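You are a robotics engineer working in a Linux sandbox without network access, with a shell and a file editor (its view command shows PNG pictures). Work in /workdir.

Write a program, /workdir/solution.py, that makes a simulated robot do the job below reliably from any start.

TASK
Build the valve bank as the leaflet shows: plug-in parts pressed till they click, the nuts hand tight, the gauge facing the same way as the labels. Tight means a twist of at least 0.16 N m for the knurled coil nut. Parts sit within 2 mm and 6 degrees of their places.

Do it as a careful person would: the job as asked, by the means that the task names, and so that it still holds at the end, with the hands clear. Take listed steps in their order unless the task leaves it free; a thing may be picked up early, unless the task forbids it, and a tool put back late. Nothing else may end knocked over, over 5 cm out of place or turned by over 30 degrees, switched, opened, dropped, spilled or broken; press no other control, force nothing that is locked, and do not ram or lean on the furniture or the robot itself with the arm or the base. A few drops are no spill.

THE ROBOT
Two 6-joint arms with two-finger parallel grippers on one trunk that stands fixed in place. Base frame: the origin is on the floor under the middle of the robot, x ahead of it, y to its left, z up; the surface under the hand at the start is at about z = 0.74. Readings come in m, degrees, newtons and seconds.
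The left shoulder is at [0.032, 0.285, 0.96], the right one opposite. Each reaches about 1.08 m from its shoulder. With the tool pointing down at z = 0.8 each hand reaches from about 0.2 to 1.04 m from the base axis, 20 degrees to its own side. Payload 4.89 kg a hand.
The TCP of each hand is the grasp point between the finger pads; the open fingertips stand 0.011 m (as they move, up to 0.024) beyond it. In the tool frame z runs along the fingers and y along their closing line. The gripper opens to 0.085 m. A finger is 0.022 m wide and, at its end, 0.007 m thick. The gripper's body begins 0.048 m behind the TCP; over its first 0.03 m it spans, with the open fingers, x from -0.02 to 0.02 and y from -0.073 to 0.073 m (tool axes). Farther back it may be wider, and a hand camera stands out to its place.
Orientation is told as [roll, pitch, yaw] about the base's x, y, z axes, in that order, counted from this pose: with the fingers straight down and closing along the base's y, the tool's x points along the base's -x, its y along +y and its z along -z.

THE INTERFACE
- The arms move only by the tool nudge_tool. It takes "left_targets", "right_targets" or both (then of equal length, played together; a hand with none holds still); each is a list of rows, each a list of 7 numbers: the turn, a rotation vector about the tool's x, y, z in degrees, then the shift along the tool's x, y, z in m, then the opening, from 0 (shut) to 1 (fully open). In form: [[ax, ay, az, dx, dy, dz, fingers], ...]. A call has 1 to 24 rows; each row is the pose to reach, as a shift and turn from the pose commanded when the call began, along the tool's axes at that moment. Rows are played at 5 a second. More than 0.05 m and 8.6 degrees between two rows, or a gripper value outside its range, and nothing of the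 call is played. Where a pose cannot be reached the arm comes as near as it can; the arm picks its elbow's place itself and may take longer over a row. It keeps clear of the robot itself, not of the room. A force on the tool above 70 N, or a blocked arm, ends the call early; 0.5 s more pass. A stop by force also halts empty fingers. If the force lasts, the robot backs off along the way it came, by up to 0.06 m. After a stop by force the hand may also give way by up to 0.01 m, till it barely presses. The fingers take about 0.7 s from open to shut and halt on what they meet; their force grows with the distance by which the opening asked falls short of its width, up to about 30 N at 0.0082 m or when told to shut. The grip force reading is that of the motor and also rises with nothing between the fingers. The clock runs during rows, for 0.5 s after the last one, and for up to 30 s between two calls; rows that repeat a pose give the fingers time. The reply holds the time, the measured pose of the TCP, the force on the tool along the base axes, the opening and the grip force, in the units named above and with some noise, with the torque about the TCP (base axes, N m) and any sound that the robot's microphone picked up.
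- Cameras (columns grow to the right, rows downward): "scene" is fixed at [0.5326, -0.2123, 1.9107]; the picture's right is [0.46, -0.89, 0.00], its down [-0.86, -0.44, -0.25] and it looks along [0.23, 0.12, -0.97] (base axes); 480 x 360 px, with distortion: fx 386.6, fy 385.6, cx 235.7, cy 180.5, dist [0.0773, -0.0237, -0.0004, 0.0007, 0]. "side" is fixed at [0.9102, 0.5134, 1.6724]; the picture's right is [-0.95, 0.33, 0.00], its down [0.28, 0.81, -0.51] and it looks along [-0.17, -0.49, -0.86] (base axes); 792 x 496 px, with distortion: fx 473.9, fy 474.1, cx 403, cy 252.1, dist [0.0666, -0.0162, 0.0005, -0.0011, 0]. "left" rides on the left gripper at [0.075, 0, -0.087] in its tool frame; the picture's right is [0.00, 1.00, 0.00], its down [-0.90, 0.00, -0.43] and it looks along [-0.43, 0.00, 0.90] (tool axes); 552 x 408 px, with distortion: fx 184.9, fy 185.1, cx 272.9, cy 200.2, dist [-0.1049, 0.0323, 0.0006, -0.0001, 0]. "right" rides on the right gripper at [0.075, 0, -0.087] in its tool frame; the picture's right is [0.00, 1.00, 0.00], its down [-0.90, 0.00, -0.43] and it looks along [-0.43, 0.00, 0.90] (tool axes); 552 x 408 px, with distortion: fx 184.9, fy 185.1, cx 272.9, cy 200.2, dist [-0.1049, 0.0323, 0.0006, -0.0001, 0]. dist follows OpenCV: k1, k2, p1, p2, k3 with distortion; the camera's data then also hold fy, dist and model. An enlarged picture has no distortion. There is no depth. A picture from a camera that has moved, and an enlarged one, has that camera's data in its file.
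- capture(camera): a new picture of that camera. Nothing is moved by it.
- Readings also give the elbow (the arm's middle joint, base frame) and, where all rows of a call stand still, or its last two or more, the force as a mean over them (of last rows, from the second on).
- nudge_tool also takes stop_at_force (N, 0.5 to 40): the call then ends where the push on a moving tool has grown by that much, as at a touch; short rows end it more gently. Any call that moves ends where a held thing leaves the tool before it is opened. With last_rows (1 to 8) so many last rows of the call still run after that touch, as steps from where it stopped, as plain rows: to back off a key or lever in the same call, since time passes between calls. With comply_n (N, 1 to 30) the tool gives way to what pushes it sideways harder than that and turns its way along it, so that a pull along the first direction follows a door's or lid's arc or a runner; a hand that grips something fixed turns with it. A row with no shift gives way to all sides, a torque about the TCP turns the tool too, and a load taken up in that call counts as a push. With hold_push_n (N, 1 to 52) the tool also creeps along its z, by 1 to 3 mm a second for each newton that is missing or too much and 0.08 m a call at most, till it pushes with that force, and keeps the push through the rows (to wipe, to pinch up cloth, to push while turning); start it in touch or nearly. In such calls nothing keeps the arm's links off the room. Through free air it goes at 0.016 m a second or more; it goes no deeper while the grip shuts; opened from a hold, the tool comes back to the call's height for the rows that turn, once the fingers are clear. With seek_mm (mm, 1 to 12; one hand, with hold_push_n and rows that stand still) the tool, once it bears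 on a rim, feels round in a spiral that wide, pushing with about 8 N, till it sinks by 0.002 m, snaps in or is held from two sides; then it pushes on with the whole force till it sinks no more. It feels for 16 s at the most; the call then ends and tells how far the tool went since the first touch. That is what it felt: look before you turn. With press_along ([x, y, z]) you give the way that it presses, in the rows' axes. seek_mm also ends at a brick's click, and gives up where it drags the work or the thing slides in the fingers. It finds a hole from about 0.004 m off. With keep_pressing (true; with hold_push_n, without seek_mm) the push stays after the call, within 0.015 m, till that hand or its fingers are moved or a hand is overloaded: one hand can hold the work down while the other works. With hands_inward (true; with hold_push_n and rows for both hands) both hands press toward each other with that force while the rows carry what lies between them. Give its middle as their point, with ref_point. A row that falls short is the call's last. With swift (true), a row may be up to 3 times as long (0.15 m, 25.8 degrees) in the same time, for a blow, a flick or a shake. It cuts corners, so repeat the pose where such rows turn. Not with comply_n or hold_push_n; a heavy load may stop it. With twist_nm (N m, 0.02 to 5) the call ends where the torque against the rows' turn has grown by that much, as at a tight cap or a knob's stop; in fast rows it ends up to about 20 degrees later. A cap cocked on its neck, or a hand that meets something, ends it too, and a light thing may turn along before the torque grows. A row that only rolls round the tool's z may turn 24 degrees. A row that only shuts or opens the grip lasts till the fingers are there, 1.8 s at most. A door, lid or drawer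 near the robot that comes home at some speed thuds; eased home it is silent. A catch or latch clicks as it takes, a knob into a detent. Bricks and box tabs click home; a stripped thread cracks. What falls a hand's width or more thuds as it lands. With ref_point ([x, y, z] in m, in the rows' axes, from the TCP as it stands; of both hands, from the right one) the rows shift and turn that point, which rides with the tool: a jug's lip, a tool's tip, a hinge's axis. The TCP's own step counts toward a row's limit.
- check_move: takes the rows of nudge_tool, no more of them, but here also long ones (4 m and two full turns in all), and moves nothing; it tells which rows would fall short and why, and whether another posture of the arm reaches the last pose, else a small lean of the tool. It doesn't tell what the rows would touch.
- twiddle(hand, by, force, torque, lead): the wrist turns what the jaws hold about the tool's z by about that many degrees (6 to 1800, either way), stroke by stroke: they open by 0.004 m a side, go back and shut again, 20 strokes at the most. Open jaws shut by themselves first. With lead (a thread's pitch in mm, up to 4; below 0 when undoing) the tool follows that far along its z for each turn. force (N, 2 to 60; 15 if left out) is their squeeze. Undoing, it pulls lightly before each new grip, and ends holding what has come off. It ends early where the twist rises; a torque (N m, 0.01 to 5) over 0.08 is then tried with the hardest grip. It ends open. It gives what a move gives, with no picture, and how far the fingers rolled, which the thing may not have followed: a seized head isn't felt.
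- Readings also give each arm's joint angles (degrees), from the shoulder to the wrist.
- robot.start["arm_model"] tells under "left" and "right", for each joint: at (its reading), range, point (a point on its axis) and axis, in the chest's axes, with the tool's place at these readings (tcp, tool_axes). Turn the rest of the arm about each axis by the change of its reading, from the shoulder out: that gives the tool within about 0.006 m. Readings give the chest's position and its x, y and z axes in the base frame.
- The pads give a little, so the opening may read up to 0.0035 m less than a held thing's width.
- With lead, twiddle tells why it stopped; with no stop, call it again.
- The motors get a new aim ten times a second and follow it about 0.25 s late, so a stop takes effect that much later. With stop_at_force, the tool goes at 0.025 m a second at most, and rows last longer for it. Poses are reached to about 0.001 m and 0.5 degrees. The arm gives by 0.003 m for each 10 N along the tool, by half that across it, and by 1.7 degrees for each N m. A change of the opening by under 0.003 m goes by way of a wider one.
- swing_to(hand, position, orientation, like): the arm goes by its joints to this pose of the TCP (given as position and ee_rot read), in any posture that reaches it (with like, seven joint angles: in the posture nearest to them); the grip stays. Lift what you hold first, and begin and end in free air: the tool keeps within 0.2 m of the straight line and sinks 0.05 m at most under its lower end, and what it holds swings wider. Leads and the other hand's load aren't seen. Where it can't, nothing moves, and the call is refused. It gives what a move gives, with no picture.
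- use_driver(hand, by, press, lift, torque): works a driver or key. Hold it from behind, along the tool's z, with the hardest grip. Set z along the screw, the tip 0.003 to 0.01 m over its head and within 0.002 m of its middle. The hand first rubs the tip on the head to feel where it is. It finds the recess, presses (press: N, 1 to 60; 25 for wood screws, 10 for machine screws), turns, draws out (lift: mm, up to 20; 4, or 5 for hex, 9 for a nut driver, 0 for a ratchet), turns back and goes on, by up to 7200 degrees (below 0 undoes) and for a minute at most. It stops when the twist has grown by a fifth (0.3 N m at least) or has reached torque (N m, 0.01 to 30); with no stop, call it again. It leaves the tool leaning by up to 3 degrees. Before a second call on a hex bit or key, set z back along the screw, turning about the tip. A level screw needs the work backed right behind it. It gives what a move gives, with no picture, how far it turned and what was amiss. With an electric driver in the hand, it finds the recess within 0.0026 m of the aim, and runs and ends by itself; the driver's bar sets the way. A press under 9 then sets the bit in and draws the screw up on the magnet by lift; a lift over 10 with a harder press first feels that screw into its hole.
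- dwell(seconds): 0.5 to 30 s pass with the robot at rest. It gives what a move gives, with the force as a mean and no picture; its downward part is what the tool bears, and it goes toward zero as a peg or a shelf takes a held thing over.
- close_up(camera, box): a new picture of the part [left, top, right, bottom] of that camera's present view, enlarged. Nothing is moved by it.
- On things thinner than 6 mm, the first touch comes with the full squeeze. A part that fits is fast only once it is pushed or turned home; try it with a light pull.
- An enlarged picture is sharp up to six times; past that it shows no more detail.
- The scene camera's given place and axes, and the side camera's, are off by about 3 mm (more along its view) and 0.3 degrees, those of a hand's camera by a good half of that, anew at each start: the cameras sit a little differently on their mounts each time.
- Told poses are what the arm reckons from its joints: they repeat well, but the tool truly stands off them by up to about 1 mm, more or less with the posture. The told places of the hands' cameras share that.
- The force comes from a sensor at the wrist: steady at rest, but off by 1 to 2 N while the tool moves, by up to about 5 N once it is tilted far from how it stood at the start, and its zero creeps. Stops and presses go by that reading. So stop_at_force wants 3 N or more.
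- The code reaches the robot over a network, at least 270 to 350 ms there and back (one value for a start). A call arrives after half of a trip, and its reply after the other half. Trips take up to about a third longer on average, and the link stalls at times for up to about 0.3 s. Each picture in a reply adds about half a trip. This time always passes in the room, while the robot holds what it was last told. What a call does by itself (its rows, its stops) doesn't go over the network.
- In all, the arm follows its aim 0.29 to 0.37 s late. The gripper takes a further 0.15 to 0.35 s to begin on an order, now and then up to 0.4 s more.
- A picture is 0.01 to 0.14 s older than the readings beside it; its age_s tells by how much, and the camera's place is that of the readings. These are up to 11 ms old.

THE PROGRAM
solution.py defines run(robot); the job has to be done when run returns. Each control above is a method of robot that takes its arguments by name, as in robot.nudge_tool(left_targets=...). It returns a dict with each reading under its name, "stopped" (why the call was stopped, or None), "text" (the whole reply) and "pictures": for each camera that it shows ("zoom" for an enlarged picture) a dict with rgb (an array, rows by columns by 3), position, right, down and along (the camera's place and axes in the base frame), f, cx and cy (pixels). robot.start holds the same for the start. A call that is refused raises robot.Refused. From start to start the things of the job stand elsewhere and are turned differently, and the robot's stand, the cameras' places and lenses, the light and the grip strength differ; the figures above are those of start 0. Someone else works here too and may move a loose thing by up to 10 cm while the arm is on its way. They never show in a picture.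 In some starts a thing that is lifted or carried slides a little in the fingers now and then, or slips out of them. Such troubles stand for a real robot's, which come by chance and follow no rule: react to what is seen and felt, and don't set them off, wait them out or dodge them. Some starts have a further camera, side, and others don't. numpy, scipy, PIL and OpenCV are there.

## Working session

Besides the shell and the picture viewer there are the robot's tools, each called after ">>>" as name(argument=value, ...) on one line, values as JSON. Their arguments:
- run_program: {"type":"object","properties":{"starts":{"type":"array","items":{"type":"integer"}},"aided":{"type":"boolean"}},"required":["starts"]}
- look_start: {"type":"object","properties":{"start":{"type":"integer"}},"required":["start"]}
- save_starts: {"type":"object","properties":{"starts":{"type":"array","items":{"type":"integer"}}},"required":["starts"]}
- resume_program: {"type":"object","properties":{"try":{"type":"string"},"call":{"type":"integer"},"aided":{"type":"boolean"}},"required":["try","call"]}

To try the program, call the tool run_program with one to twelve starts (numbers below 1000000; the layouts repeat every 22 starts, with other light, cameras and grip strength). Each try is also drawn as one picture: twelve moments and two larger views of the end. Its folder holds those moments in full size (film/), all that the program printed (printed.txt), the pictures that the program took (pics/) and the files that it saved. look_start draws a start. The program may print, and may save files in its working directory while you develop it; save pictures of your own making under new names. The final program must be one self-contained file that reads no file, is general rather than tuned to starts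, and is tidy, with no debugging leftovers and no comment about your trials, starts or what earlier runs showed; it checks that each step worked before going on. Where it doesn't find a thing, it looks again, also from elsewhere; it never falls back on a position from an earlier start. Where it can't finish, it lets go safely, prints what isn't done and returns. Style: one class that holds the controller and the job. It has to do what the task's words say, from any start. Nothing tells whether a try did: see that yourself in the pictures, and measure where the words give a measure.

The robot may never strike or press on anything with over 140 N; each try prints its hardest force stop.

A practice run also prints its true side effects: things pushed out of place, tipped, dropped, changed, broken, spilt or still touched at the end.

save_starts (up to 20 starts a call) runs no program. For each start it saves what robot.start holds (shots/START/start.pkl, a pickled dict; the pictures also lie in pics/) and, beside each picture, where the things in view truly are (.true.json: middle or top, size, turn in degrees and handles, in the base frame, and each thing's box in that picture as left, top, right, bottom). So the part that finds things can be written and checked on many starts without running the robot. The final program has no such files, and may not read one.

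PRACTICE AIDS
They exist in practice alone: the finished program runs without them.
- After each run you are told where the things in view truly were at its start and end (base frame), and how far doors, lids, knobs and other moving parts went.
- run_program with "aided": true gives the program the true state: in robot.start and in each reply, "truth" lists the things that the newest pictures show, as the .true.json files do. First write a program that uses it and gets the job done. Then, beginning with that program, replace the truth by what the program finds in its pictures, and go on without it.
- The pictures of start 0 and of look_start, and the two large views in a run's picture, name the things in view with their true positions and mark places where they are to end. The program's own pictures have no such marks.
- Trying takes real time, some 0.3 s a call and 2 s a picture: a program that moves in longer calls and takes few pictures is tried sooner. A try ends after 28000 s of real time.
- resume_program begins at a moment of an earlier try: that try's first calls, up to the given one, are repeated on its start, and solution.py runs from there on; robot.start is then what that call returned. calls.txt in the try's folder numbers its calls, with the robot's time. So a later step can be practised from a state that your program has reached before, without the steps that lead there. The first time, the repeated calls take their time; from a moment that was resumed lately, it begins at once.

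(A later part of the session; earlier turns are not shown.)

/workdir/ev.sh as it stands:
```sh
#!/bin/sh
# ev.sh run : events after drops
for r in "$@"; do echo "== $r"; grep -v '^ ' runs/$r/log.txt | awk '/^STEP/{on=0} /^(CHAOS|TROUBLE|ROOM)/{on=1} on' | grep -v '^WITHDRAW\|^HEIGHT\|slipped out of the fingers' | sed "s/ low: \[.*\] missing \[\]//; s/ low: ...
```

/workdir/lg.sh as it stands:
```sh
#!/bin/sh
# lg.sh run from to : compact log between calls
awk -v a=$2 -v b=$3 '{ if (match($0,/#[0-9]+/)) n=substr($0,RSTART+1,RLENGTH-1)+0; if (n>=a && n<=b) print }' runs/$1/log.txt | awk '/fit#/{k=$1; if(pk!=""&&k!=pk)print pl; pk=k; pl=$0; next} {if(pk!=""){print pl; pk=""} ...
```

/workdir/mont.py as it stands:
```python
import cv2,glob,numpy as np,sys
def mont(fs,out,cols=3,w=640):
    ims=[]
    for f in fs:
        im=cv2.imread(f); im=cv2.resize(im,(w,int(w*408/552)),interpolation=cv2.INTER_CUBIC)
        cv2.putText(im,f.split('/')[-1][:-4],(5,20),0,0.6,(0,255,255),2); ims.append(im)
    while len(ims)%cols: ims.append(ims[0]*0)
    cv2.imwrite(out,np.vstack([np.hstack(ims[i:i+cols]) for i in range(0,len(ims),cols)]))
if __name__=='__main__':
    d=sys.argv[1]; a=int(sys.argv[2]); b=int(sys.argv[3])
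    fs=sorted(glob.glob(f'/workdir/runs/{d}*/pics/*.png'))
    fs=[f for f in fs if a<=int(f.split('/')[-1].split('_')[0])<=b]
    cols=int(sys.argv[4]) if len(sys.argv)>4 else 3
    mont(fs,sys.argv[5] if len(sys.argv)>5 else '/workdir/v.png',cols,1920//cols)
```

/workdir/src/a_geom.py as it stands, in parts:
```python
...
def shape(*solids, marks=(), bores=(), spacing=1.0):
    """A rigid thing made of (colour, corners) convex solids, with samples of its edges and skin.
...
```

>>> run_program(starts=[44,45,46,48,49,50,52,53])

```text
start 44: the program ran to its end; ended at 3219 s after 1553 calls; force stops 0; side effects: none; picture: runs/019_start44/film.png
truly, at the start (base frame, m): valve gasket middle [0.719, -0.131, 0.758], turned -95.0 degrees; valve gasket middle [0.714, -0.186, 0.758], turned -95.0 degrees; valve gasket middle [0.709, -0.242, 0.758], turned -95.0 degrees; valve gasket middle [0.704, -0.298, 0.758], turned -95.0 degrees; solenoid coil middle [0.782, 0.269, 0.755], turned 180.0 degrees; solenoid coil middle [0.841, 0.357, 0.755], turned -130.0 degrees; solenoid coil middle [0.696, 0.315, 0.755], turned -6.0 degrees; plug-in valve middle [1.053, 0.109, 0.773], turned 73.0 degrees; plug-in valve middle [0.762, 0.157, 0.773], turned -112.0 degrees; plug-in valve middle [0.91, 0.114, 0.773], turned -29.0 degrees; knurled coil nut middle [0.693, 0.196, 0.746], turned 97.0 degrees; knurled coil nut middle [0.724, -0.013, 0.746], turned 51.0 degrees; knurled coil nut middle [0.632, 0.094, 0.746], turned 91.0 degrees; blanking block middle [0.952, -0.097, 0.748], turned 97.0 degrees; manifold gauge middle [0.707, -0.507, 0.751], turned -107.0 degrees; supply coupling middle [0.706, -0.367, 0.758], turned 118.0 degrees
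truly, at the end (base frame, m): valve gasket middle [0.85, -0.2, 0.77], turned -90.0 degrees; valve gasket middle [0.85, -0.141, 0.77], turned -90.0 degrees; valve gasket middle [0.85, -0.258, 0.77], turned -90.0 degrees; valve gasket middle [0.85, -0.084, 0.769], turned -90.0 degrees; solenoid coil middle [0.85, -0.2, 0.812], turned -121.0 degrees; solenoid coil middle [0.849, -0.142, 0.812], turned -160.0 degrees; solenoid coil middle [0.85, -0.083, 0.812], turned 112.0 degrees; plug-in valve middle [0.85, -0.084, 0.804], turned 90.0 degrees; plug-in valve middle [0.849, -0.142, 0.805], turned 90.0 degrees; plug-in valve middle [0.849, -0.199, 0.805], turned -90.0 degrees; knurled coil nut middle [0.849, -0.142, 0.84], turned 22.0 degrees; knurled coil nut middle [0.85, -0.2, 0.833], turned 169.0 degrees; knurled coil nut middle [0.608, 0.04, 0.746], turned 94.0 degrees; blanking block middle [0.85, -0.257, 0.779], turned -90.0 degrees; manifold gauge middle [0.857, -0.024, 0.785], turned 111.0 degrees; supply coupling middle [0.826, -0.024, 0.776], turned 31.0 degrees
Step 1, gasket: the gasket has slipped out of the fingers
Step 2, gasket: the gasket has slipped out of the fingers
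Step 3, gasket: the gasket has slipped out of the fingers
Step 6, blue valve: the blue valve has slipped out of the fingers
Step 7, green valve: the green valve has slipped out of the fingers
Step 8, blanking block: the blanking block has slipped out of the fingers
Step 8, blanking block: the blanking block doesn't go home
Step 8, blanking block: the blanking block doesn't go home
Step 8, blanking block: the blanking block doesn't go in
Step 9, coil: the coil has slipped out of the fingers
Step 11, coil: the coil has slipped out of the fingers
Step 12, nut: the nut isn't where it was
Step 12, nut: the nut has slipped out of the fingers
SKIP 12 the nut can't be fitted
Step 13, nut: the nut has slipped out of the fingers
Step 13, nut: the fingers touch something on the way to the nut
Step 14, nut: the fingers touch something on the way to the nut
Step 14, nut: the nut has slipped out of the fingers
Step 16, silencer: the silencer has slipped out of the fingers
Step 17, coupling: the coupling has slipped out of the fingers
Step 18, gauge: the gauge has slipped out of the fingers
Step 18, gauge: the gauge isn't where it was
Step 18, gauge: the hands can't get at the gauge
Step 18, gauge: the hands can't get at the gauge
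SKIP 18 no room
The valve bank is built.

start 45: the program ran to its end; ended at 994 s after 470 calls; force stops 0; side effects: none; picture: runs/019_start45/film.png
truly, at the start (base frame, m): valve gasket middle [0.75, -0.037, 0.758], turned -102.0 degrees; valve gasket middle [0.738, -0.092, 0.758], turned -102.0 degrees; valve gasket middle [0.726, -0.146, 0.758], turned -102.0 degrees; valve gasket middle [0.714, -0.201, 0.758], turned -102.0 degrees; solenoid coil middle [0.794, 0.399, 0.755], turned -48.0 degrees; solenoid coil middle [0.725, 0.421, 0.755], turned -12.0 degrees; solenoid coil middle [0.723, 0.034, 0.755], turned 99.0 degrees; plug-in valve middle [1.004, 0.068, 0.773], turned 166.0 degrees; plug-in valve middle [0.917, 0.185, 0.773], turned 4.0 degrees; plug-in valve middle [0.768, 0.295, 0.773], turned 46.0 degrees; knurled coil nut middle [0.844, 0.228, 0.746], turned -12.0 degrees; knurled coil nut middle [1.068, 0.272, 0.746], turned -8.0 degrees; knurled coil nut middle [0.867, 0.323, 0.746], turned 5.0 degrees; blanking block middle [0.738, -0.373, 0.748], turned -139.0 degrees; manifold gauge middle [0.709, -0.291, 0.751], turned 150.0 degrees; supply coupling middle [1.048, -0.348, 0.758], turned 135.0 degrees
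truly, at the end (base frame, m): valve gasket middle [0.899, -0.149, 0.77], turned -91.0 degrees; valve gasket middle [0.899, -0.207, 0.77], turned -90.0 degrees; valve gasket middle [0.899, -0.091, 0.77], turned -90.0 degrees; valve gasket middle [0.9, -0.033, 0.77], turned -90.0 degrees; solenoid coil middle [1.073, -0.012, 0.756], turned -38.0 degrees; solenoid coil middle [0.899, -0.091, 0.812], turned -26.0 degrees; solenoid coil middle [0.899, -0.034, 0.813], turned 119.0 degrees; plug-in valve middle [0.899, -0.033, 0.805], turned 90.0 degrees; plug-in valve middle [0.899, -0.092, 0.805], turned 90.0 degrees; plug-in valve middle [0.899, -0.15, 0.805], turned 90.0 degrees; knurled coil nut middle [0.844, 0.228, 0.746], turned -12.0 degrees; knurled coil nut middle [1.068, 0.272, 0.746], turned -8.0 degrees; knurled coil nut middle [0.867, 0.323, 0.746], turned 5.0 degrees; blanking block middle [0.899, -0.207, 0.779], turned 90.0 degrees; manifold gauge middle [0.709, -0.291, 0.751], turned 150.0 degrees; supply coupling middle [1.048, -0.348, 0.758], turned 135.0 degrees
Step 3, gasket: the gasket has slipped out of the fingers
Step 5, red valve: the red valve has slipped out of the fingers
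Step 8, blanking block: the blanking block has slipped out of the fingers
Step 10, coil: the coil has slipped out of the fingers
Step 11, coil: the coil has slipped out of the fingers
Step 11, coil: the hands can't get at the coil
Step 11, coil: the hands can't get at the coil
SKIP 11 no room
Stopped: no room
Not done: coil, nut, nut, nut, silencer, silencer, coupling, gauge

start 46: the program ran to its end; ended at 419 s after 175 calls; force stops 0; side effects: none; picture: runs/019_start46/film.png
truly, at the start (base frame, m): valve gasket middle [0.701, 0.01, 0.758], turned -77.0 degrees; valve gasket middle [0.714, -0.044, 0.758], turned -77.0 degrees; valve gasket middle [0.727, -0.099, 0.758], turned -77.0 degrees; valve gasket middle [0.739, -0.153, 0.758], turned -77.0 degrees; solenoid coil middle [0.837, 0.369, 0.755], turned 16.0 degrees; solenoid coil middle [0.793, 0.161, 0.755], turned 95.0 degrees; solenoid coil middle [0.729, 0.237, 0.755], turned 37.0 degrees; plug-in valve middle [0.817, 0.009, 0.773], turned 12.0 degrees; plug-in valve middle [1.003, 0.09, 0.773], turned 52.0 degrees; plug-in valve middle [0.894, 0.28, 0.773], turned -172.0 degrees; knurled coil nut middle [0.789, 0.26, 0.746], turned -44.0 degrees; knurled coil nut middle [0.696, 0.322, 0.746], turned -176.0 degrees; knurled coil nut middle [0.956, 0.218, 0.746], turned -110.0 degrees; blanking block middle [0.734, -0.235, 0.748], turned -26.0 degrees; manifold gauge middle [0.689, -0.416, 0.751], turned 180.0 degrees; supply coupling middle [0.762, -0.465, 0.758], turned 174.0 degrees
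truly, at the end (base frame, m): valve gasket middle [0.899, -0.092, 0.77], turned 90.0 degrees; valve gasket middle [0.824, -0.06, 0.743], turned -81.0 degrees; valve gasket middle [0.9, -0.033, 0.77], turned 90.0 degrees; valve gasket middle [0.828, -0.087, 0.741], turned -90.0 degrees; solenoid coil middle [0.837, 0.369, 0.755], turned 16.0 degrees; solenoid coil middle [0.793, 0.161, 0.755], turned 95.0 degrees; solenoid coil middle [0.729, 0.237, 0.755], turned 37.0 degrees; plug-in valve middle [0.709, 0.129, 0.773], turned 70.0 degrees; plug-in valve middle [1.003, 0.09, 0.773], turned 52.0 degrees; plug-in valve middle [0.894, 0.28, 0.773], turned -172.0 degrees; knurled coil nut middle [0.789, 0.26, 0.746], turned -44.0 degrees; knurled coil nut middle [0.696, 0.322, 0.746], turned -176.0 degrees; knurled coil nut middle [0.956, 0.218, 0.746], turned -110.0 degrees; blanking block middle [0.734, -0.235, 0.748], turned -26.0 degrees; manifold gauge middle [0.689, -0.416, 0.751], turned 180.0 degrees; supply coupling middle [0.762, -0.465, 0.758], turned 174.0 degrees
Step 1, gasket: the gasket has slipped out of the fingers
Step 2, gasket: the gasket has slipped out of the fingers
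Step 3, gasket: the red valve has slipped out of the fingers
SKIP 3 no room
Stopped: no room
Not done: gasket, gasket, red valve, blue valve, green valve, blanking block, coil, coil, coil, nut, nut, nut, silencer, silencer, coupling, gauge

start 48: the program ran to its end; ended at 2073 s after 928 calls; force stops 0; side effects: none; picture: runs/019_start48/film.png
truly, at the start (base frame, m): valve gasket middle [0.713, -0.107, 0.758], turned -88.0 degrees; valve gasket middle [0.715, -0.163, 0.758], turned -88.0 degrees; valve gasket middle [0.718, -0.219, 0.758], turned -88.0 degrees; valve gasket middle [0.72, -0.275, 0.758], turned -88.0 degrees; solenoid coil middle [0.983, 0.318, 0.755], turned -127.0 degrees; solenoid coil middle [0.845, 0.154, 0.755], turned 24.0 degrees; solenoid coil middle [0.982, -0.127, 0.755], turned -5.0 degrees; plug-in valve middle [0.657, 0.041, 0.773], turned -102.0 degrees; plug-in valve middle [0.645, 0.247, 0.773], turned -41.0 degrees; plug-in valve middle [0.92, 0.075, 0.773], turned 21.0 degrees; knurled coil nut middle [0.711, 0.294, 0.746], turned 106.0 degrees; knurled coil nut middle [0.839, 0.101, 0.746], turned 96.0 degrees; knurled coil nut middle [0.644, -0.029, 0.746], turned -37.0 degrees; blanking block middle [0.717, -0.396, 0.748], turned -147.0 degrees; manifold gauge middle [0.825, -0.409, 0.751], turned 80.0 degrees; supply coupling middle [0.648, -0.191, 0.758], turned -158.0 degrees
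truly, at the end (base frame, m): valve gasket middle [0.849, -0.258, 0.77], turned -90.0 degrees; valve gasket middle [0.85, -0.199, 0.77], turned -90.0 degrees; valve gasket middle [0.85, -0.142, 0.769], turned -90.0 degrees; valve gasket middle [0.85, -0.084, 0.77], turned 89.0 degrees; solenoid coil middle [0.85, -0.084, 0.812], turned -172.0 degrees; solenoid coil middle [0.849, -0.141, 0.812], turned 58.0 degrees; solenoid coil middle [0.85, -0.2, 0.812], turned -5.0 degrees; plug-in valve middle [0.85, -0.083, 0.804], turned -91.0 degrees; plug-in valve middle [0.85, -0.141, 0.804], turned -90.0 degrees; plug-in valve middle [0.85, -0.2, 0.805], turned 90.0 degrees; knurled coil nut middle [0.847, -0.043, 0.774], turned 141.0 degrees; knurled coil nut middle [0.854, -0.118, 0.781], turned 1.0 degrees; knurled coil nut middle [0.85, -0.083, 0.833], turned -77.0 degrees; blanking block middle [0.849, -0.257, 0.779], turned 90.0 degrees; manifold gauge middle [0.871, -0.024, 0.789], turned -90.0 degrees; supply coupling middle [0.826, -0.024, 0.776], turned -150.0 degrees
Step 1, gasket: the gasket has slipped out of the fingers
Step 4, gasket: the gasket has slipped out of the fingers
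Step 6, blue valve: the blue valve has slipped out of the fingers
Step 7, green valve: the green valve has slipped out of the fingers
Step 8, blanking block: the blanking block has slipped out of the fingers
Step 9, coil: the coil has slipped out of the fingers
Step 13, nut: the nut has slipped out of the fingers
Step 13, nut: the hands can't get at the nut
Step 13, nut: the hands can't get at the nut
SKIP 13 no room
Step 14, nut: the hands can't get at the nut
Step 14, nut: the nut has slipped out of the fingers
Step 14, nut: the hands can't get at the nut
SKIP 14 no room
Step 15, silencer: the silencer has slipped out of the fingers
Step 15, silencer: the fingers haven't closed on the silencer as they should
Step 15, silencer: the fingers haven't closed on the silencer as they should
Step 17, coupling: the coupling has slipped out of the fingers
Step 18, gauge: the gauge has slipped out of the fingers
The valve bank is built.

start 49: the program ran to its end; ended at 2127 s after 972 calls; force stops 0; side effects: none; picture: runs/019_start49/film.png
truly, at the start (base frame, m): valve gasket middle [0.708, 0.017, 0.758], turned -89.0 degrees; valve gasket middle [0.709, -0.039, 0.758], turned -89.0 degrees; valve gasket middle [0.71, -0.095, 0.758], turned -89.0 degrees; valve gasket middle [0.712, -0.151, 0.758], turned -89.0 degrees; solenoid coil middle [0.963, 0.125, 0.755], turned 32.0 degrees; solenoid coil middle [0.633, 0.368, 0.755], turned -40.0 degrees; solenoid coil middle [0.628, 0.059, 0.755], turned 80.0 degrees; plug-in valve middle [0.714, 0.365, 0.773], turned -60.0 degrees; plug-in valve middle [0.902, 0.402, 0.773], turned -26.0 degrees; plug-in valve middle [0.835, 0.245, 0.773], turned 161.0 degrees; knurled coil nut middle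 [0.731, 0.122, 0.746], turned -30.0 degrees; knurled coil nut middle [0.785, 0.17, 0.746], turned -67.0 degrees; knurled coil nut middle [0.942, 0.186, 0.746], turned -161.0 degrees; blanking block middle [0.693, -0.44, 0.748], turned -16.0 degrees; manifold gauge middle [0.955, -0.255, 0.751], turned 131.0 degrees; supply coupling middle [0.768, -0.209, 0.758], turned -46.0 degrees
truly, at the end (base frame, m): valve gasket middle [0.85, -0.092, 0.77], turned -90.0 degrees; valve gasket middle [0.85, -0.034, 0.77], turned -90.0 degrees; valve gasket middle [0.85, -0.149, 0.77], turned -90.0 degrees; valve gasket middle [0.85, -0.207, 0.77], turned -90.0 degrees; solenoid coil middle [0.85, -0.15, 0.812], turned 33.0 degrees; solenoid coil middle [0.85, -0.091, 0.812], turned -13.0 degrees; solenoid coil middle [0.85, -0.034, 0.812], turned 38.0 degrees; plug-in valve middle [0.85, -0.034, 0.804], turned -90.0 degrees; plug-in valve middle [0.85, -0.091, 0.805], turned -90.0 degrees; plug-in valve middle [0.85, -0.15, 0.805], turned 90.0 degrees; knurled coil nut middle [0.85, -0.034, 0.833], turned -33.0 degrees; knurled coil nut middle [0.85, -0.09, 0.84], turned -177.0 degrees; knurled coil nut middle [0.85, -0.15, 0.84], turned 123.0 degrees; blanking block middle [0.85, -0.207, 0.779], turned 90.0 degrees; manifold gauge middle [0.871, 0.026, 0.789], turned -90.0 degrees; supply coupling middle [0.826, 0.026, 0.775], turned 28.0 degrees
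Step 1, gasket: the gasket has slipped out of the fingers
Step 3, gasket: the gasket has slipped out of the fingers
Step 4, gasket: the gasket has slipped out of the fingers
Step 6, blue valve: the blue valve has slipped out of the fingers
Step 8, blanking block: the blanking block has slipped out of the fingers
Step 10, coil: the coil has slipped out of the fingers
Step 11, coil: the coil isn't where it was
Step 11, coil: the coil has slipped out of the fingers
Step 13, nut: the nut has slipped out of the fingers
Step 15, silencer: the silencer has slipped out of the fingers
Step 16, silencer: the silencer has slipped out of the fingers
Step 17, coupling: the coupling has slipped out of the fingers
Step 18, gauge: the gauge has slipped out of the fingers
The valve bank is built.

start 50: the program ran to its end; ended at 2165 s after 1000 calls; force stops 0; side effects: none; picture: runs/019_start50/film.png
truly, at the start (base frame, m): valve gasket middle [0.735, -0.072, 0.758], turned -93.0 degrees; valve gasket middle [0.733, -0.128, 0.758], turned -93.0 degrees; valve gasket middle [0.73, -0.184, 0.758], turned -93.0 degrees; valve gasket middle [0.728, -0.24, 0.758], turned -93.0 degrees; solenoid coil middle [0.824, 0.396, 0.755], turned 150.0 degrees; solenoid coil middle [0.687, 0.025, 0.755], turned -139.0 degrees; solenoid coil middle [0.657, -0.147, 0.755], turned 75.0 degrees; plug-in valve middle [0.803, 0.115, 0.773], turned 159.0 degrees; plug-in valve middle [1.018, 0.115, 0.773], turned -114.0 degrees; plug-in valve middle [0.715, 0.286, 0.773], turned -158.0 degrees; knurled coil nut middle [0.807, 0.192, 0.746], turned -25.0 degrees; knurled coil nut middle [0.776, 0.257, 0.746], turned 68.0 degrees; knurled coil nut middle [0.914,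 0.319, 0.746], turned -77.0 degrees; blanking block middle [1.012, -0.192, 0.748], turned -120.0 degrees; manifold gauge middle [1.109, -0.487, 0.751], turned -26.0 degrees; supply coupling middle [1.048, -0.452, 0.758], turned -155.0 degrees
truly, at the end (base frame, m): valve gasket middle [0.899, -0.149, 0.77], turned -90.0 degrees; valve gasket middle [0.9, -0.091, 0.77], turned -90.0 degrees; valve gasket middle [0.9, -0.208, 0.77], turned 90.0 degrees; valve gasket middle [0.9, -0.034, 0.77], turned -90.0 degrees; solenoid coil middle [0.9, -0.15, 0.812], turned 85.0 degrees; solenoid coil middle [0.9, -0.09, 0.812], turned -123.0 degrees; solenoid coil middle [0.9, -0.033, 0.812], turned 95.0 degrees; plug-in valve middle [0.9, -0.033, 0.804], turned 90.0 degrees; plug-in valve middle [0.9, -0.091, 0.805], turned -90.0 degrees; plug-in valve middle [0.9, -0.149, 0.805], turned 90.0 degrees; knurled coil nut middle [0.9, -0.15, 0.84], turned -49.0 degrees; knurled coil nut middle [0.9, -0.033, 0.833], turned 70.0 degrees; knurled coil nut middle [0.9, -0.09, 0.84], turned -146.0 degrees; blanking block middle [0.9, -0.207, 0.779], turned -90.0 degrees; manifold gauge middle [0.921, 0.026, 0.789], turned -90.0 degrees; supply coupling middle [0.876, 0.026, 0.776], turned -30.0 degrees
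Step 2, gasket: the gasket has slipped out of the fingers
Step 4, gasket: the gasket has slipped out of the fingers
Step 6, blue valve: the blue valve has slipped out of the fingers
Step 7, green valve: the green valve has slipped out of the fingers
Step 9, coil: the coil isn't where it was
Step 9, coil: the coil has slipped out of the fingers
Step 10, coil: the coil has slipped out of the fingers
Step 11, coil: the coil has slipped out of the fingers
Step 12, nut: the nut has slipped out of the fingers
Step 13, nut: the nut has slipped out of the fingers
Step 14, nut: the nut has slipped out of the fingers
Step 15, silencer: the silencer has slipped out of the fingers
Step 16, silencer: the silencer has slipped out of the fingers
Step 17, coupling: the coupling has slipped out of the fingers
Step 18, gauge: the gauge has slipped out of the fingers
The valve bank is built.

start 52: the program ran to its end; ended at 1894 s after 896 calls; force stops 0; side effects: none; picture: runs/019_start52/film.png
truly, at the start (base frame, m): valve gasket middle [0.667, -0.008, 0.758], turned -91.0 degrees; valve gasket middle [0.666, -0.064, 0.758], turned -91.0 degrees; valve gasket middle [0.665, -0.12, 0.758], turned -91.0 degrees; valve gasket middle [0.664, -0.176, 0.758], turned -91.0 degrees; solenoid coil middle [0.729, 0.064, 0.755], turned 166.0 degrees; solenoid coil middle [0.669, 0.262, 0.755], turned 154.0 degrees; solenoid coil middle [0.747, 0.135, 0.755], turned -14.0 degrees; plug-in valve middle [0.639, 0.134, 0.773], turned 90.0 degrees; plug-in valve middle [1.047, 0.144, 0.773], turned -174.0 degrees; plug-in valve middle [0.827, 0.288, 0.773], turned 32.0 degrees; knurled coil nut middle [0.905, 0.255, 0.746], turned 5.0 degrees; knurled coil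 nut middle [0.904, 0.199, 0.746], turned 147.0 degrees; knurled coil nut middle [0.876, 0.101, 0.746], turned -48.0 degrees; blanking block middle [0.665, -0.441, 0.748], turned 175.0 degrees; manifold gauge middle [0.727, -0.317, 0.751], turned 74.0 degrees; supply coupling middle [0.731, -0.412, 0.758], turned 99.0 degrees
truly, at the end (base frame, m): valve gasket middle [0.85, -0.149, 0.77], turned -89.0 degrees; valve gasket middle [0.85, -0.207, 0.77], turned 90.0 degrees; valve gasket middle [0.85, -0.091, 0.77], turned -90.0 degrees; valve gasket middle [0.85, -0.033, 0.77], turned -90.0 degrees; solenoid coil middle [0.85, -0.034, 0.812], turned -154.0 degrees; solenoid coil middle [0.85, -0.148, 0.813], turned 33.0 degrees; solenoid coil middle [0.85, -0.092, 0.812], turned -32.0 degrees; plug-in valve middle [0.85, -0.033, 0.804], turned 89.0 degrees; plug-in valve middle [0.85, -0.091, 0.804], turned 90.0 degrees; plug-in valve middle [0.85, -0.148, 0.805], turned 90.0 degrees; knurled coil nut middle [0.85, -0.033, 0.833], turned -7.0 degrees; knurled coil nut middle [0.85, -0.147, 0.841], turned 74.0 degrees; knurled coil nut middle [0.85, -0.091, 0.84], turned -107.0 degrees; blanking block middle [0.85, -0.207, 0.779], turned -90.0 degrees; manifold gauge middle [0.871, 0.026, 0.789], turned -90.0 degrees; supply coupling middle [0.827, 0.026, 0.776], turned -30.0 degrees
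Step 1, gasket: the gasket has slipped out of the fingers
Step 3, gasket: the gasket has slipped out of the fingers
Step 4, gasket: the gasket has slipped out of the fingers
Step 7, green valve: the green valve has slipped out of the fingers
Step 8, blanking block: the blanking block has slipped out of the fingers
Step 9, coil: the coil has slipped out of the fingers
Step 15, silencer: the silencer has slipped out of the fingers
Step 16, silencer: the silencer has slipped out of the fingers
Step 17, coupling: the coupling has slipped out of the fingers
Step 18, gauge: the gauge has slipped out of the fingers
The valve bank is built.

start 53: the program ran to its end; ended at 2205 s after 935 calls; force stops 0; side effects: none; picture: runs/019_start53/film.png
truly, at the start (base frame, m): valve gasket middle [0.706, -0.066, 0.758], turned -94.0 degrees; valve gasket middle [0.702, -0.121, 0.758], turned -94.0 degrees; valve gasket middle [0.698, -0.177, 0.758], turned -94.0 degrees; valve gasket middle [0.694, -0.233, 0.758], turned -94.0 degrees; solenoid coil middle [0.885, 0.283, 0.755], turned 39.0 degrees; solenoid coil middle [0.771, 0.363, 0.755], turned -89.0 degrees; solenoid coil middle [0.977, 0.332, 0.755], turned -162.0 degrees; plug-in valve middle [0.968, -0.065, 0.773], turned -103.0 degrees; plug-in valve middle [0.674, 0.042, 0.773], turned -80.0 degrees; plug-in valve middle [0.711, 0.112, 0.773], turned 64.0 degrees; knurled coil nut middle [0.894, 0.17, 0.746], turned -26.0 degrees; knurled coil nut middle [0.631, 0.205, 0.746], turned 74.0 degrees; knurled coil nut middle [0.949, 0.027, 0.746], turned -62.0 degrees; blanking block middle [0.619, -0.262, 0.748], turned -1.0 degrees; manifold gauge middle [0.961, -0.312, 0.751], turned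 177.0 degrees; supply coupling middle [0.707, -0.294, 0.758], turned -48.0 degrees
truly, at the end (base frame, m): valve gasket middle [0.849, -0.207, 0.77], turned -90.0 degrees; valve gasket middle [0.85, -0.149, 0.77], turned -92.0 degrees; valve gasket middle [0.85, -0.092, 0.77], turned -90.0 degrees; valve gasket middle [0.849, -0.034, 0.769], turned -90.0 degrees; solenoid coil middle [0.85, -0.033, 0.812], turned 25.0 degrees; solenoid coil middle [0.85, -0.15, 0.812], turned -93.0 degrees; solenoid coil middle [0.85, -0.092, 0.812], turned 137.0 degrees; plug-in valve middle [0.85, -0.034, 0.804], turned 90.0 degrees; plug-in valve middle [0.85, -0.092, 0.805], turned -90.0 degrees; plug-in valve middle [0.85, -0.149, 0.804], turned 90.0 degrees; knurled coil nut middle [0.849, -0.092, 0.84], turned -104.0 degrees; knurled coil nut middle [0.85, -0.034, 0.833], turned 164.0 degrees; knurled coil nut middle [0.89, -0.133, 0.774], turned 89.0 degrees; blanking block middle [0.85, -0.207, 0.779], turned 90.0 degrees; manifold gauge middle [0.871, 0.026, 0.789], turned -90.0 degrees; supply coupling middle [0.826, 0.026, 0.775], turned 30.0 degrees
Step 2, gasket: the gasket has slipped out of the fingers
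Step 3, gasket: the gasket has slipped out of the fingers
Step 4, gasket: the gasket has slipped out of the fingers
Step 5, red valve: the red valve has slipped out of the fingers
Step 7, green valve: the green valve has slipped out of the fingers
Step 8, blanking block: the blanking block has slipped out of the fingers
Step 10, coil: the coil has slipped out of the fingers
Step 11, coil: the coil has slipped out of the fingers
Step 12, nut: the nut has slipped out of the fingers
Step 14, nut: the nut has slipped out of the fingers
SKIP 14 no room
Step 15, silencer: the silencer has slipped out of the fingers
Step 16, silencer: the silencer has slipped out of the fingers
Step 16, silencer: the silencer isn't where it was
Step 18, gauge: the gauge has slipped out of the fingers
Step 18, gauge: the hands can't get at the gauge
The valve bank is built.
```

```bash
cd /workdir; ./ev.sh 019_start44 | sed -n '/blanking/,$p' | cut -c1-200
```

```text
CHAOS #353 blanking block 8 11
SEARCH #371 6 v 35s new: [blanking block [-4, -133, 8] up[0, 0, 1] m0.75]
TAKE #371 blanking block right [845.5 -303.9 768. ] seat tilt 0>0 w52 gc0 slack 6 5 cost 1.53 1
FAST False
TROUBLE #444 Step 8, blanking block: the blanking block doesnt go home
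SEARCH #457 5 v 18s new: [blanking blockT [0, -87, 18] up[0.01, 0.02, 1] m0.74]
TROUBLE #504 Step 8, blanking block: the blanking block doesnt go home
SEARCH #517 5 v 10s new: [blanking blockT [1, -87, 18] up[0, 0.02, 1] m0.74]
TAKE #517 blanking blockT right [850.2 -258.2 778.3] seat tilt 1>0 w52 gc0 slack 6 5 cost 1.53 1
SLIP (0,) blanking block [-0. 0. 0.1] [-0.1 0.7 0.2]
FAST False
FAST False
FAST False
TROUBLE #560 Step 8, blanking block: the blanking block doesnt go in
FAST False
SEARCH #587 6 v 23s new: [blanking block [-119, 260, -20] up[0, 0, 1] m0.78]
TAKE #587 blanking block right [730.1 89. 740. ] seat tilt 0>0 w52 gc0 slack 6 5 cost 1.49 1
TAKE #590 blanking block left [730.4 89.9 756. ] stop tilt 36>54 w30 gc2.1 slack 6 6 cost 7.97 2
TAKE #609 blanking block right [735.7 95.6 766. ] seat tilt 45>45 w30 gc0 slack 6 5 cost 3.25 1
CHAOS #646 coil 8 16
SEARCH #662 6 v 4s new: [coil [-110, 318, -13] up[0, 0, 1] m0.87]
TAKE #662 coil right [739.5 147.2 740. ] seat tilt 0>0 w32 gc0 slack 6 6 cost 1.11 1
CHAOS #720 coil 12 18
SEARCH #739 6 v 17s new: [coil [-105, 130, -13] up[0, 0, 1] m0.86, nut [-139, 169, -22] up[0, 0, 1] m0.75]
TAKE #739 coil right [744.5 -41.3 740. ] seat tilt 0>0 w32 gc0 slack 6 6 cost 1.12 1
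TROUBLE #766 Step 12, nut: the nut isnt where it was
SEARCH #780 5 v 3s new: [nut [-241, 210, -22] up[0, 0, 1] m0.62]
TAKE #780 nut right [709.7 -2.4 740. ] seat tilt 0>0 w26 gc0 slack 6 6 cost 1.11 1
CHAOS #790 nut 2 9
SEARCH #808 6 v 15s new: [nut [-126, 160, -15] up[-0.72, 0.69, 0] m0.77]
TAKE #808 nut left [727.9 -15.1 753.1] stop tilt 0>0 w26 gc1.5 slack 6 6 cost 4.15 1
TAKE #823 nutT left [695.8 79.2 753.1] stop tilt 0>0 w26 gc1.5 slack 6 6 cost 4.00 1
SLIP (0,) nut [-0.3 0. -0. ] [-0. 0.1 0. ]
TAKE #835 nutT left [705. -23.1 753.1] stop tilt 0>0 w26 gc1.5 slack 6 6 cost 4.00 1
SLIP (0,) nut [-0.1 0. 0.3] [-0. 0. 0.]
TAKE #847 nutT left [695.6 78.9 753.1] stop tilt 0>0 w26 gc1.5 slack 6 6 cost 4.00 1
SLIP (0,) nut [-0.2 0. -0.5] [-0. 0.3 0.1]
TAKE #860 nutT left [705. -23. 753.1] stop tilt 0>0 w26 gc1.5 slack 6 6 cost 4.00 1
SLIP (0,) nut [-0.4 0. -0.1] [0. 0.3 0. ]
TAKE #873 nutT left [696.1 79. 753.1] stop tilt 0>0 w26 gc1.5 slack 6 6 cost 4.00 1
SLIP (0,) nut [-0.5 0. -0.4] [0. -0.1 -0. ]
TAKE #888 nutT left [705.5 -23.1 753.1] stop tilt 0>0 w26 gc1.5 slack 6 6 cost 4.00 1
SLIP (0,) nut [0.1 0. 0.3] [-0. 0.2 0. ]
TAKE #901 nutT left [696.2 79.7 753.1] stop tilt 0>0 w26 gc1.5 slack 6 6 cost 4.00 1
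SLIP (0,) nut [-0.3 0. 0.1] [-0. -0.1 -0. ]
TAKE #913 nutT left [705.1 -23.1 753.1] stop tilt 0>0 w26 gc1.5 slack 6 6 cost 4.00 1
SLIP (0,) nut [-0.5 0. 0.3] [-0. 0.2 0. ]
TAKE #925 nutT left [695.9 78.7 753.1] stop tilt 0>0 w26 gc1.5 slack 6 6 cost 4.00 1
SLIP (0,) nut [0. 0. 0.1] [-0. 0.1 0. ]
TAKE #938 nutT left [704.7 -22.9 753.1] stop tilt 0>0 w26 gc1.5 slack 6 6 cost 4.00 1
SLIP (0,) nut [-0.4 0. 0.1] [-0. -0. 0.]
TAKE #950 nutT left [696. 78.5 753.1] stop tilt 0>0 w26 gc1.5 slack 6 6 cost 4.00 1
SLIP (0,) nut [-0.2 0. 0.4] [-0. 0.1 0. ]
TAKE #963 nutT left [704.8 -22.7 753.1] stop tilt 0>0 w26 gc1.5 slack 6 6 cost 4.00 1
SLIP (0,) nut [-0.2 0. 0.1] [-0. 0.1 0. ]
TAKE #975 nutT left [696.4 79. 753.1] stop tilt 0>0 w26 gc1.5 slack 6 6 cost 4.00 1
SLIP (0,) nut [-0.3 0. 0.1] [-0. 0.1 -0. ]
TAKE #987 nutT left [705.5 -22.9 753.1] stop tilt 0>0 w26 gc1.5 slack 6 6 cost 4.00 1
SLIP (0,) nut [-0.2 0. 0.2] [-0. 0.1 0. ]
TAKE #1000 nutT left [695.6 78.9 753.1] stop tilt 0>0 w26 gc1.5 slack 6 6 cost 4.00 1
SLIP (0,) nut [-0.3 0. 0.3] [-0. 0.1 0. ]
TAKE #1013 nutT left [705.7 -22.3 753.1] stop tilt 0>0 w26 gc1.5 slack 6 6 cost 4.00 1
SLIP (0,) nut [-0.2 0. 0.1] [-0. 0.1 0. ]
TAKE #1026 nutT left [696.2 79.4 753.1] stop tilt 0>0 w26 gc1.5 slack 6 6 cost 4.00 1
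SLIP (0,) nut [-0.4 0. 0.1] [-0. 0.1 -0. ]
TAKE #1039 nutT left [705.4 -23.1 753.1] stop tilt 0>0 w26 gc1.5 slack 6 6 cost 4.00 1
SLIP (0,) nut [-0.2 0. 0.2] [0. 0.2 0. ]
TAKE #1051 nutT left [695.7 79.2 753.1] stop tilt 0>0 w26 gc1.5 slack 6 6 cost 4.00 1
SLIP (0,) nut [-0.3 0. 0.4] [-0. 0.1 0. ]
TAKE #1065 nutT left [705.5 -23. 753.1] stop tilt 0>0 w26 gc1.5 slack 6 6 cost 4.00 1
SLIP (0,) nut [-0.1 0.1 -0.1] [0. 0.1 0. ]
TAKE #1077 nutT left [696.2 78.5 753.1] stop tilt 0>0 w26 gc1.5 slack 6 6 cost 4.00 1
SLIP (0,) nut [-0.3 0. -0. ] [0. 0.1 0. ]
TAKE #1089 nutT left [704.8 -22.4 753.1] stop tilt 0>0 w26 gc1.5 slack 6 6 cost 4.00 1
SLIP (0,) nut [-0.2 0. 0.2] [0. -0.1 -0. ]
TAKE #1103 nutT left [695.3 78.6 753.1] stop tilt 0>0 w26 gc1.5 slack 6 6 cost 4.00 1
SLIP (0,) nut [-0.3 0.1 -0.1] [-0. 0.1 0. ]
TAKE #1116 nutT left [705.4 -23.1 753.1] stop tilt 0>0 w26 gc1.5 slack 6 6 cost 4.00 1
SLIP (0,) nut [-0.5 0. -0. ] [0. 0.2 0. ]
TAKE #1129 nutT left [696.2 78.9 753.1] stop tilt 0>0 w26 gc1.5 slack 6 6 cost 4.00 1
TAKE #1130 nutT left [695.2 75.7 753.2] stop tilt 0>1 w26 gc1.5 slack 6 6 cost 4.00 1
SLIP (0,) nut [-0.4 0. -0.3] [0. 0.3 -0. ]
TAKE #1145 nutT left [705.1 -22.7 753.2] stop tilt 0>1 w26 gc1.5 slack 6 6 cost 4.00 1
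SLIP (0,) nut [-0.3 0. -0.1] [0. -0. -0.]
TROUBLE #1159 SKIP 12 the nut cant be fitted
CHAOS #1168 nut 3 7
SEARCH #1187 6 v 1s new: [nut [-224, 238, -22] up[0, 0, 1] m0.63]
TAKE #1187 nut right [625.5 66.9 740. ] seat tilt 0>0 w26 gc0 slack 6 6 cost 1.11 1
TROUBLE #1192 Step 13, nut: the fingers touch something on the way to the nut
SEARCH #1206 5 v 1s new: []
TAKE #1206 nut right [693.1 195.6 740. ] seat tilt 0>0 w26 gc0 slack 6 6 cost 1.12 1
TROUBLE #1228 Step 14, nut: the fingers touch something on the way to the nut
SEARCH #1242 5 v 1s new: []
TAKE #1242 nut right [625.5 66.9 740. ] seat tilt 0>0 w26 gc0 slack 6 6 cost 1.12 1
CHAOS #1251 nut 7 15
SEARCH #1269 6 v 11s new: [nutT [-100, 70, -17] up[0.1, 0.53, 0.84] m0.70]
TAKE #1269 nutT right [748.6 -104.2 745.5] seat tilt 21>12 w26 gc0 slack 5 6 cost 1.58 1
SLIP (0,) nut [-0.1 0. 0.1] [0. -0.2 -0. ]
CHAOS #1324 silencer 5 11
SEARCH #1343 6 v 2s new: [silencer [84, -81, -20] up[0.21, -0.98, 0] m0.89]
TAKE #1343 silencer right [928.8 -230.9 747.9] stop tilt 0>0 w15 gc0.6 slack 6 6 cost 5.89 2
TAKE #1358 silencer right [671.8 20.8 747.9] seat tilt 45>45 w15 gc0.4 slack 6 6 cost 3.00 1
CHAOS #1391 coupling 8 14
SEARCH #1410 6 v 4s new: [coupling [-99, 74, -20] up[-1, 0.03, 0] m0.82]
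TAKE #1410 coupling right [768.7 -98. 748.1] stop tilt 12>12 w36 gc2.5 slack 5 6 cost 4.50 1
TAKE #1425 coupling right [696.3 -6.8 748.1] seat tilt 54>36 w15 gc0.4 slack 6 6 cost 3.16 1
CHAOS #1478 gauge 17 24
SEARCH #1495 6 v 64s new: [gaugeT [169, -116, -17] up[-0.49, 0.87, 0.05] m0.68]
TAKE #1495 gaugeT right [1034.3 -313.7 746.5] stop tilt 33>58 w42 gc0 slack 2 6 cost 8.33 2
TAKE #1499 gaugeT right [1036.6 -313.9 748.4] stop tilt 37>58 w42 gc0 slack 2 6 cost 8.46 2
SLIP (0,) gauge [-0. -0.1 0.3] [-0. -0.8 0. ]
TAKE #1516 gaugeT right [867.6 -25. 762. ] seat tilt 0>0 w22 gc0 slack 6 6 cost 1.93 1
TROUBLE #1519 Step 18, gauge: the gauge isnt where it was
SEARCH #1532 5 v 116s new: [gaugeT [7, 146, 17] up[-0.67, -0.59, 0.46] m0.60]
ROOM #1532 gauge
TROUBLE #1532 Step 18, gauge: the hands cant get at the gauge
SEARCH #1542 5 v 111s new: []
ROOM #1542 gauge
TROUBLE #1542 Step 18, gauge: the hands cant get at the gauge
SEARCH #1551 5 v 111s new: []
TROUBLE #1551 SKIP 18 no room
TROUBLE #1553 The valve bank is built.
```

```bash
cd /workdir && ./lg.sh 019_start44 1186 1193 170; ./lg.sh 019_start44 1221 1229 170; ./lg.sh 019_start44 1495 1520 170; ls runs/019_start44 | grep -i 'o037\|o038\|r0371\|r1495\|r1532\|o1519\|o119\|o1228\|o1227'
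```

```text
 #1186 2387s travel<overlook<views_of l [719. 79.1 978. ] [-0.1 0.2 0.4] F [-0.4 0.2 -0.9] Tz -0.05 gap 84.8 0.0 
SEARCH #1187 6 views 1s new: ['nut [-224, 238, -22] up[0.0, 0.0, 1.0] m0.63'] low: [] missing []
TAKE after #1187 nut right [625.5 66.9 740. ] -> [849.5 -141.8 835. ] seat tilt 0>0 w26 gc0.0 slack 6.0 6.0 cost 1.11 1
 #1188 2394s travel<use<take l [450.7 580.4 1049.1] [0. 0.1 -0.2] F [-0.3 0.2 -1.3] Tz -0.02 gap 84.8 0.0 
 #1189 2396s fingers<travel<take r [449.4 -581.1 1051.4] [-0.2 0.2 0.2] F [0. 0. 0.3] Tz -0.02 gap 37.6 0.0 
 #1190 2401s travel<take<advance r [624.9 66.9 811.4] [0.1 0.1 1.5] F [0.2 -0.3 0.5] Tz -0.01 gap 37.6 0.0 
 fit#1191 nut 0.83 [626.1 67.2 739.7] d [0.6 0.2 -0.3] [0. 0. -0.1]
 #1192 2405s lower<take<advance r [626. 67.1 773.9] [0.1 0.1 1. ] F [0.3 -0.1 1.3] Tz -0.02 gap 38.1 0.1 STOP9 
TROUBLE #1192 Step 13, nut: the fingers touch something on the way to the nut
WITHDRAW
 #1193 2406s fingers<withdraw<complete r [626. 67.1 774. ] [0.1 0. 1. ] F [0. -0.1 0.8] Tz -0.02 gap 38.1 0.1 
 #1221 2467s lower<feel_down<enter r [849. -141.9 862.5] [0.1 0. 15.1] F [-0.1 0.1 0.2] Tz 0.0 gap 26.0 19.7 
 #1222 2470s install<advance<complete r [849.1 -141. 861.7] [0. 0.1 -75.3] F [-3.3 0.5 3. ] Tz 0.02 gap 26.0 19.7 
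 #1223 2472s fingers<let_go<install r [849. -141.1 861.7] [0. 0.1 -75.4] F [0.5 -0.1 0.3] Tz -0.02 gap 38.1 0.0 
 #1224 2474s rise<let_go<install r [849.3 -141.2 904.9] [-0.3 -0.3 -74.9] F [-0.1 -0.1 0.2] Tz -0.03 gap 38.1 0.1 
STEP 14 nut #1224 real 2597s
TAKE after #1224 nut right [625.5 66.8 740. ] -> [849.6 -199.8 835. ] seat tilt 0>0 w26 gc0.0 slack 6.0 6.0 cost 1.19 1
 #1225 2478s travel<take<advance r [626.1 68.3 813.2] [-0.1 -0.1 -14.8] F [0.5 0.1 0. ] Tz -0.02 gap 38.1 0.0 
 #1226 2479s move<settle<travel r [625.5 66.9 811. ] [0. 0. -14.8] F [0.4 -0.1 0. ] Tz -0.04 gap 38.1 0.0 
 fit#1227 nut 0.82 [626.1 67.1 739.8] d [0.5 0.3 -0.2] [0. 0. 0.4]
 #1228 2482s lower<take<advance r [626.5 67. 774.3] [0.4 -0.1 -14.3] F [0.6 -0.2 1.5] Tz -0.03 gap 38.1 0.1 STOP9 
TROUBLE #1228 Step 14, nut: the fingers touch something on the way to the nut
WITHDRAW
 #1229 2483s fingers<withdraw<complete r [626.5 67. 774.3] [0.4 -0.1 -14.3] F [0.3 -0.4 0.8] Tz -0.02 gap 38.1 0.3 
SEARCH #1495 6 views 64s new: ['gaugeT [169, -116, -17] up[-0.49, 0.87, 0.05] m0.68'] low: [] missing []
TAKE after #1495 gaugeT right [1034.3 -313.7 746.5] -> [867.4 -24.8 762. ] stop tilt 33>58 w42 gc0.0 slack 2.0 6.0 cost 8.33 2
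 #1496 3022s fingers<travel<take r [699.4 -497.8 978.2] [0. 0.4 -0.1] F [0.2 -0.1 -0.1] Tz -0.04 gap 46.1 0.1 
 #1497 3026s travel<take<advance r [1007.1 -271.8 812.4] [1.5 -33.4 -36.5] F [1.6 -0.1 0.2] Tz -0.08 gap 46.1 0.0 
 #1498 3027s move<settle<travel r [1005.5 -272.8 810.9] [0.8 -33. -36. ] F [1.7 -0.7 0.4] Tz -0.04 gap 46.1 0.0 
 fit#1499 gauge 0.85 [1036.6 -313.9 748.1] d [1.3 -0.7 -0.4] [-2.9 -2.3 2. ]
TAKE after #1499 gaugeT right [1036.6 -313.9 748.4] -> [867.4 -24.8 762. ] stop tilt 37>58 w42 gc0.0 slack 2.0 6.0 cost 8.46 2
 #1500 3034s travel<take<advance r [1006. -272.1 809.6] [-11.2 35.3 127.2] F [1.5 -0.9 0.2] Tz -0.02 gap 46.1 0.0 
 #1501 3035s travel<take<advance r [1006.2 -272.1 809.5] [0. 37.1 146. ] F [1.4 -0.2 -0.1] Tz -0.06 gap 46.1 0.0 
 fit#1502 gauge 0.76 [1037.1 -312.6 747.8] d [-0. 0.9 0.2] [1.6 0.4 1. ]
 #1503 3037s move<settle<take r [1005. -272.1 809.7] [-1.2 35.5 146.7] F [1.6 -0.6 0.1] Tz -0.05 gap 46.1 0.2 
 #1504 3040s lower<take<advance r [1006.7 -272.2 766. ] [-1.3 35.5 146.6] F [1.7 -0.8 0.1] Tz -0.02 gap 46.1 0.1 
 #1505 3041s move<settle<take r [1006.7 -272. 765. ] [-1.3 35.5 146.6] F [1.7 -0.2 0.1] Tz -0.06 gap 46.1 0.1 
 fit#1506 gauge 0.64 [1037.2 -312.6 747.6] d [-0. -0.1 -0.2] [0.3 -0.2 0.2]
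 #1507 3044s fingers<take<advance r [1006.5 -271.8 765.3] [-1.3 35.5 146.6] F [1.5 -0.1 0. ] Tz -0.06 gap 41.7 19.4 
 fit#1508 gauge 0.71 [1037.5 -312.4 747.1] d [0.2 0. -0.3] [0.4 0.7 -0. ]
SLIP (0,) gauge [-0. -0.1 0.3] [-0. -0.8 0. ]
 #1509 3046s rise<take<advance r [1006.1 -271.7 809.4] [-1.3 35.4 146.6] F [1.6 -0.5 -0.9] Tz -0.05 gap 41.7 19.5 
 #1510 3052s travel<bring<set_down r [868.1 -35.1 898.4] [-44.6 -37.1 12. ] F [2.1 -0.5 -0.9] Tz -0.16 gap 41.7 19.3 
 #1511 3054s travel<bring<set_down r [854.9 -12.5 857.9] [-38.5 -46.4 -0.1] F [2.6 -0.2 -0.8] Tz -0.22 gap 41.7 19.9 
 fit#1512 gauge 0.73 [869. -26.4 807.1] d [0.9 -0.4 0.1] [-0.7 -1.2 0.6]
 #1513 3057s lower<set_down<advance r [855.4 -12.8 818.7] [-37.9 -46.7 -0.6] F [1.9 -0.7 2.8] Tz -0.16 gap 41.7 20.0 
 #1514 3059s lower<set_down<advance r [855.1 -12.7 818.7] [-38. -47. -0.6] F [2.2 -0.2 1.1] Tz -0.19 gap 41.7 19.9 STOP4 
 #1515 3061s fingers<let_go<set_down r [855. -12.6 818.6] [-37.7 -46.5 -0.3] F [2.1 -0.3 0.1] Tz -0.17 gap 53.6 0.1 
 #1516 3062s rise<let_go<set_down r [859.2 -4.7 861.2] [-37.7 -46.5 -0.3] F [2.4 -0.2 -0.6] Tz -0.19 gap 53.6 0.0 
TAKE after #1516 gaugeT right [867.6 -25. 762. ] -> [867.4 -24.8 757. ] seat tilt 0>0 w22 gc0.0 slack 6.0 6.0 cost 1.93 1
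 #1517 3064s fingers<travel<take r [859. -4.6 861.4] [-37.7 -46.6 -0.3] F [2. -0.1 -0.3] Tz -0.17 gap 33.7 0.1 
 #1518 3069s travel<take<advance r [865.3 -24.3 865.1] [-0.2 0. 59.6] F [-0.3 -0.2 0.1] Tz -0.02 gap 33.7 0.2 
 fit#1519 gauge 0.15 [868.1 -25.2 762.1] d [-0.9 0.6 -0.1] [-1.4 -2.6 -1.1]
TROUBLE #1519 Step 18, gauge: the gauge isn't where it was
WITHDRAW
 #1520 3071s fingers<withdraw<complete r [865.2 -24.2 865.2] [-0.2 0. 59.6] F [0.3 -0.3 0. ] Tz -0.03 gap 33.7 0.1 
o0374_blankingblock.jpg
o0376_blankingblock.jpg
o0378_blankingblock.jpg
o0382_blankingblock.jpg
o1191_nut.jpg
o1227_nut.jpg
o1519_gauge.jpg
r0371.jpg
r1495.jpg
r1532.jpg
```

```bash
cd /workdir && cat om.py; ./lg.sh 019_start44 371 385 170
```

```text
import sys,glob
from mont import mont
fs=sorted(glob.glob(f'/workdir/runs/{sys.argv[1]}*/o[0-9]*.jpg'))
sel=[]
for a in sys.argv[3:]:
    lo,hi=(a.split('-')*2)[:2]
    sel+=[f for f in fs if int(lo)<=int(f.split('/')[-1][1:5])<=int(hi)]
c=int(sys.argv[2]); mont(sel,'/workdir/v.png',c,min(1800//c,828)); print([f.split('/')[-1] for f in sel])
SEARCH #371 6 views 35s new: ['blanking block [-4, -133, 8] up[0.0, 0.0, 1.0] m0.75'] low: ['nut [-217, 265, -22] up[0.0, 0.0, 1.0] m0.41'] missing []
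TAKE after #371 blanking block right [845.5 -303.9 768. ] -> [849.7 -257.8 771. ] seat tilt 0>0 w52 gc0.0 slack 6.0 5.0 cost 1.53 1
 #372 795s fingers<travel<take r [912.9 -96.7 976. ] [0. -14.8 -0.1] F [0.8 -0.5 0.5] Tz -0.01 gap 64.4 0.1 
 #373 799s travel<take<advance r [845.4 -304.1 838.1] [0.2 -0.1 -90.1] F [0.3 -0.4 0.4] Tz -0.01 gap 64.4 0.0 
 fit#374 blanking block 0.78 [845.6 -304.1 767.2] d [0.1 -0.2 -0.8] [0. 0. 0.2]
 #375 803s lower<take<advance r [845.5 -304.2 791.5] [0.1 -0.1 -90. ] F [0.1 -0.1 0.4] Tz -0.03 gap 64.4 0.0 
 fit#376 blanking block 0.80 [845.4 -304.2 766.9] d [-0.2 -0. -0.3] [0. 0. -0.]
 #377 806s fingers<take<advance r [845.6 -304.1 790.9] [0. 0. -90.] F [0.1 -0.1 0.1] Tz -0.02 gap 52.0 20.0 
 fit#378 blanking block 0.82 [845.6 -304.2 767.5] d [-0. -0.1 0.4] [1.8 0.1 0.1]
 #379 808s rise<take<advance r [845.9 -304.1 835.9] [0. 0. -90.] F [0.3 0. -1. ] Tz -0.04 gap 52.0 19.7 
 #380 814s travel<bring<enter r [849.4 -262.3 844.1] [0.3 0.1 75. ] F [-0.4 -0.4 -0.7] Tz -0.01 gap 52.0 19.5 
 #381 816s travel<bring<enter r [849.7 -258.1 819.9] [0.3 0. 89.9] F [-0.2 -0.1 -0.5] Tz 0.0 gap 52.0 19.3 
 fit#382 blanking block 0.83 [849.6 -258.3 796.4] d [0. -0.1 0.2] [0.4 -0.1 0. ]
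 fit#383 manifold 0.96 [849.5 -170.1 767.7] d [-0. 0.7 -0.3] [0. 0. -0.1]
 #384 819s lower<enter<install r [849.3 -257.2 805.1] [-0.2 0.2 90.4] F [0.4 -0.1 -0.5] Tz -0.03 gap 52.0 20.0 
 #385 821s lower<feel_down<enter r [849.3 -256.9 802. ] [-0.2 0.1 90.3] F [0.2 -0.2 0.9] Tz 0.01 gap 52.0 19.6 STOP6 
```

```bash
cd /workdir && python3 om.py 019_start44 3 374 376 590 1191 1227 1519; python3 -c "
import cv2,numpy as np
a=cv2.imread('v.png'); b=cv2.imread('runs/019_start44/r1532.jpg'); b=cv2.resize(b,(a.shape[1],int(b.shape[0]*a.shape[1]/b.shape[1])))
cv2.imwrite('v.png',np.vstack([a,b]))"
```

```text
['o0374_blankingblock.jpg', 'o0376_blankingblock.jpg', 'o0590_blankingblock.jpg', 'o1191_nut.jpg', 'o1227_nut.jpg', 'o1519_gauge.jpg']
```

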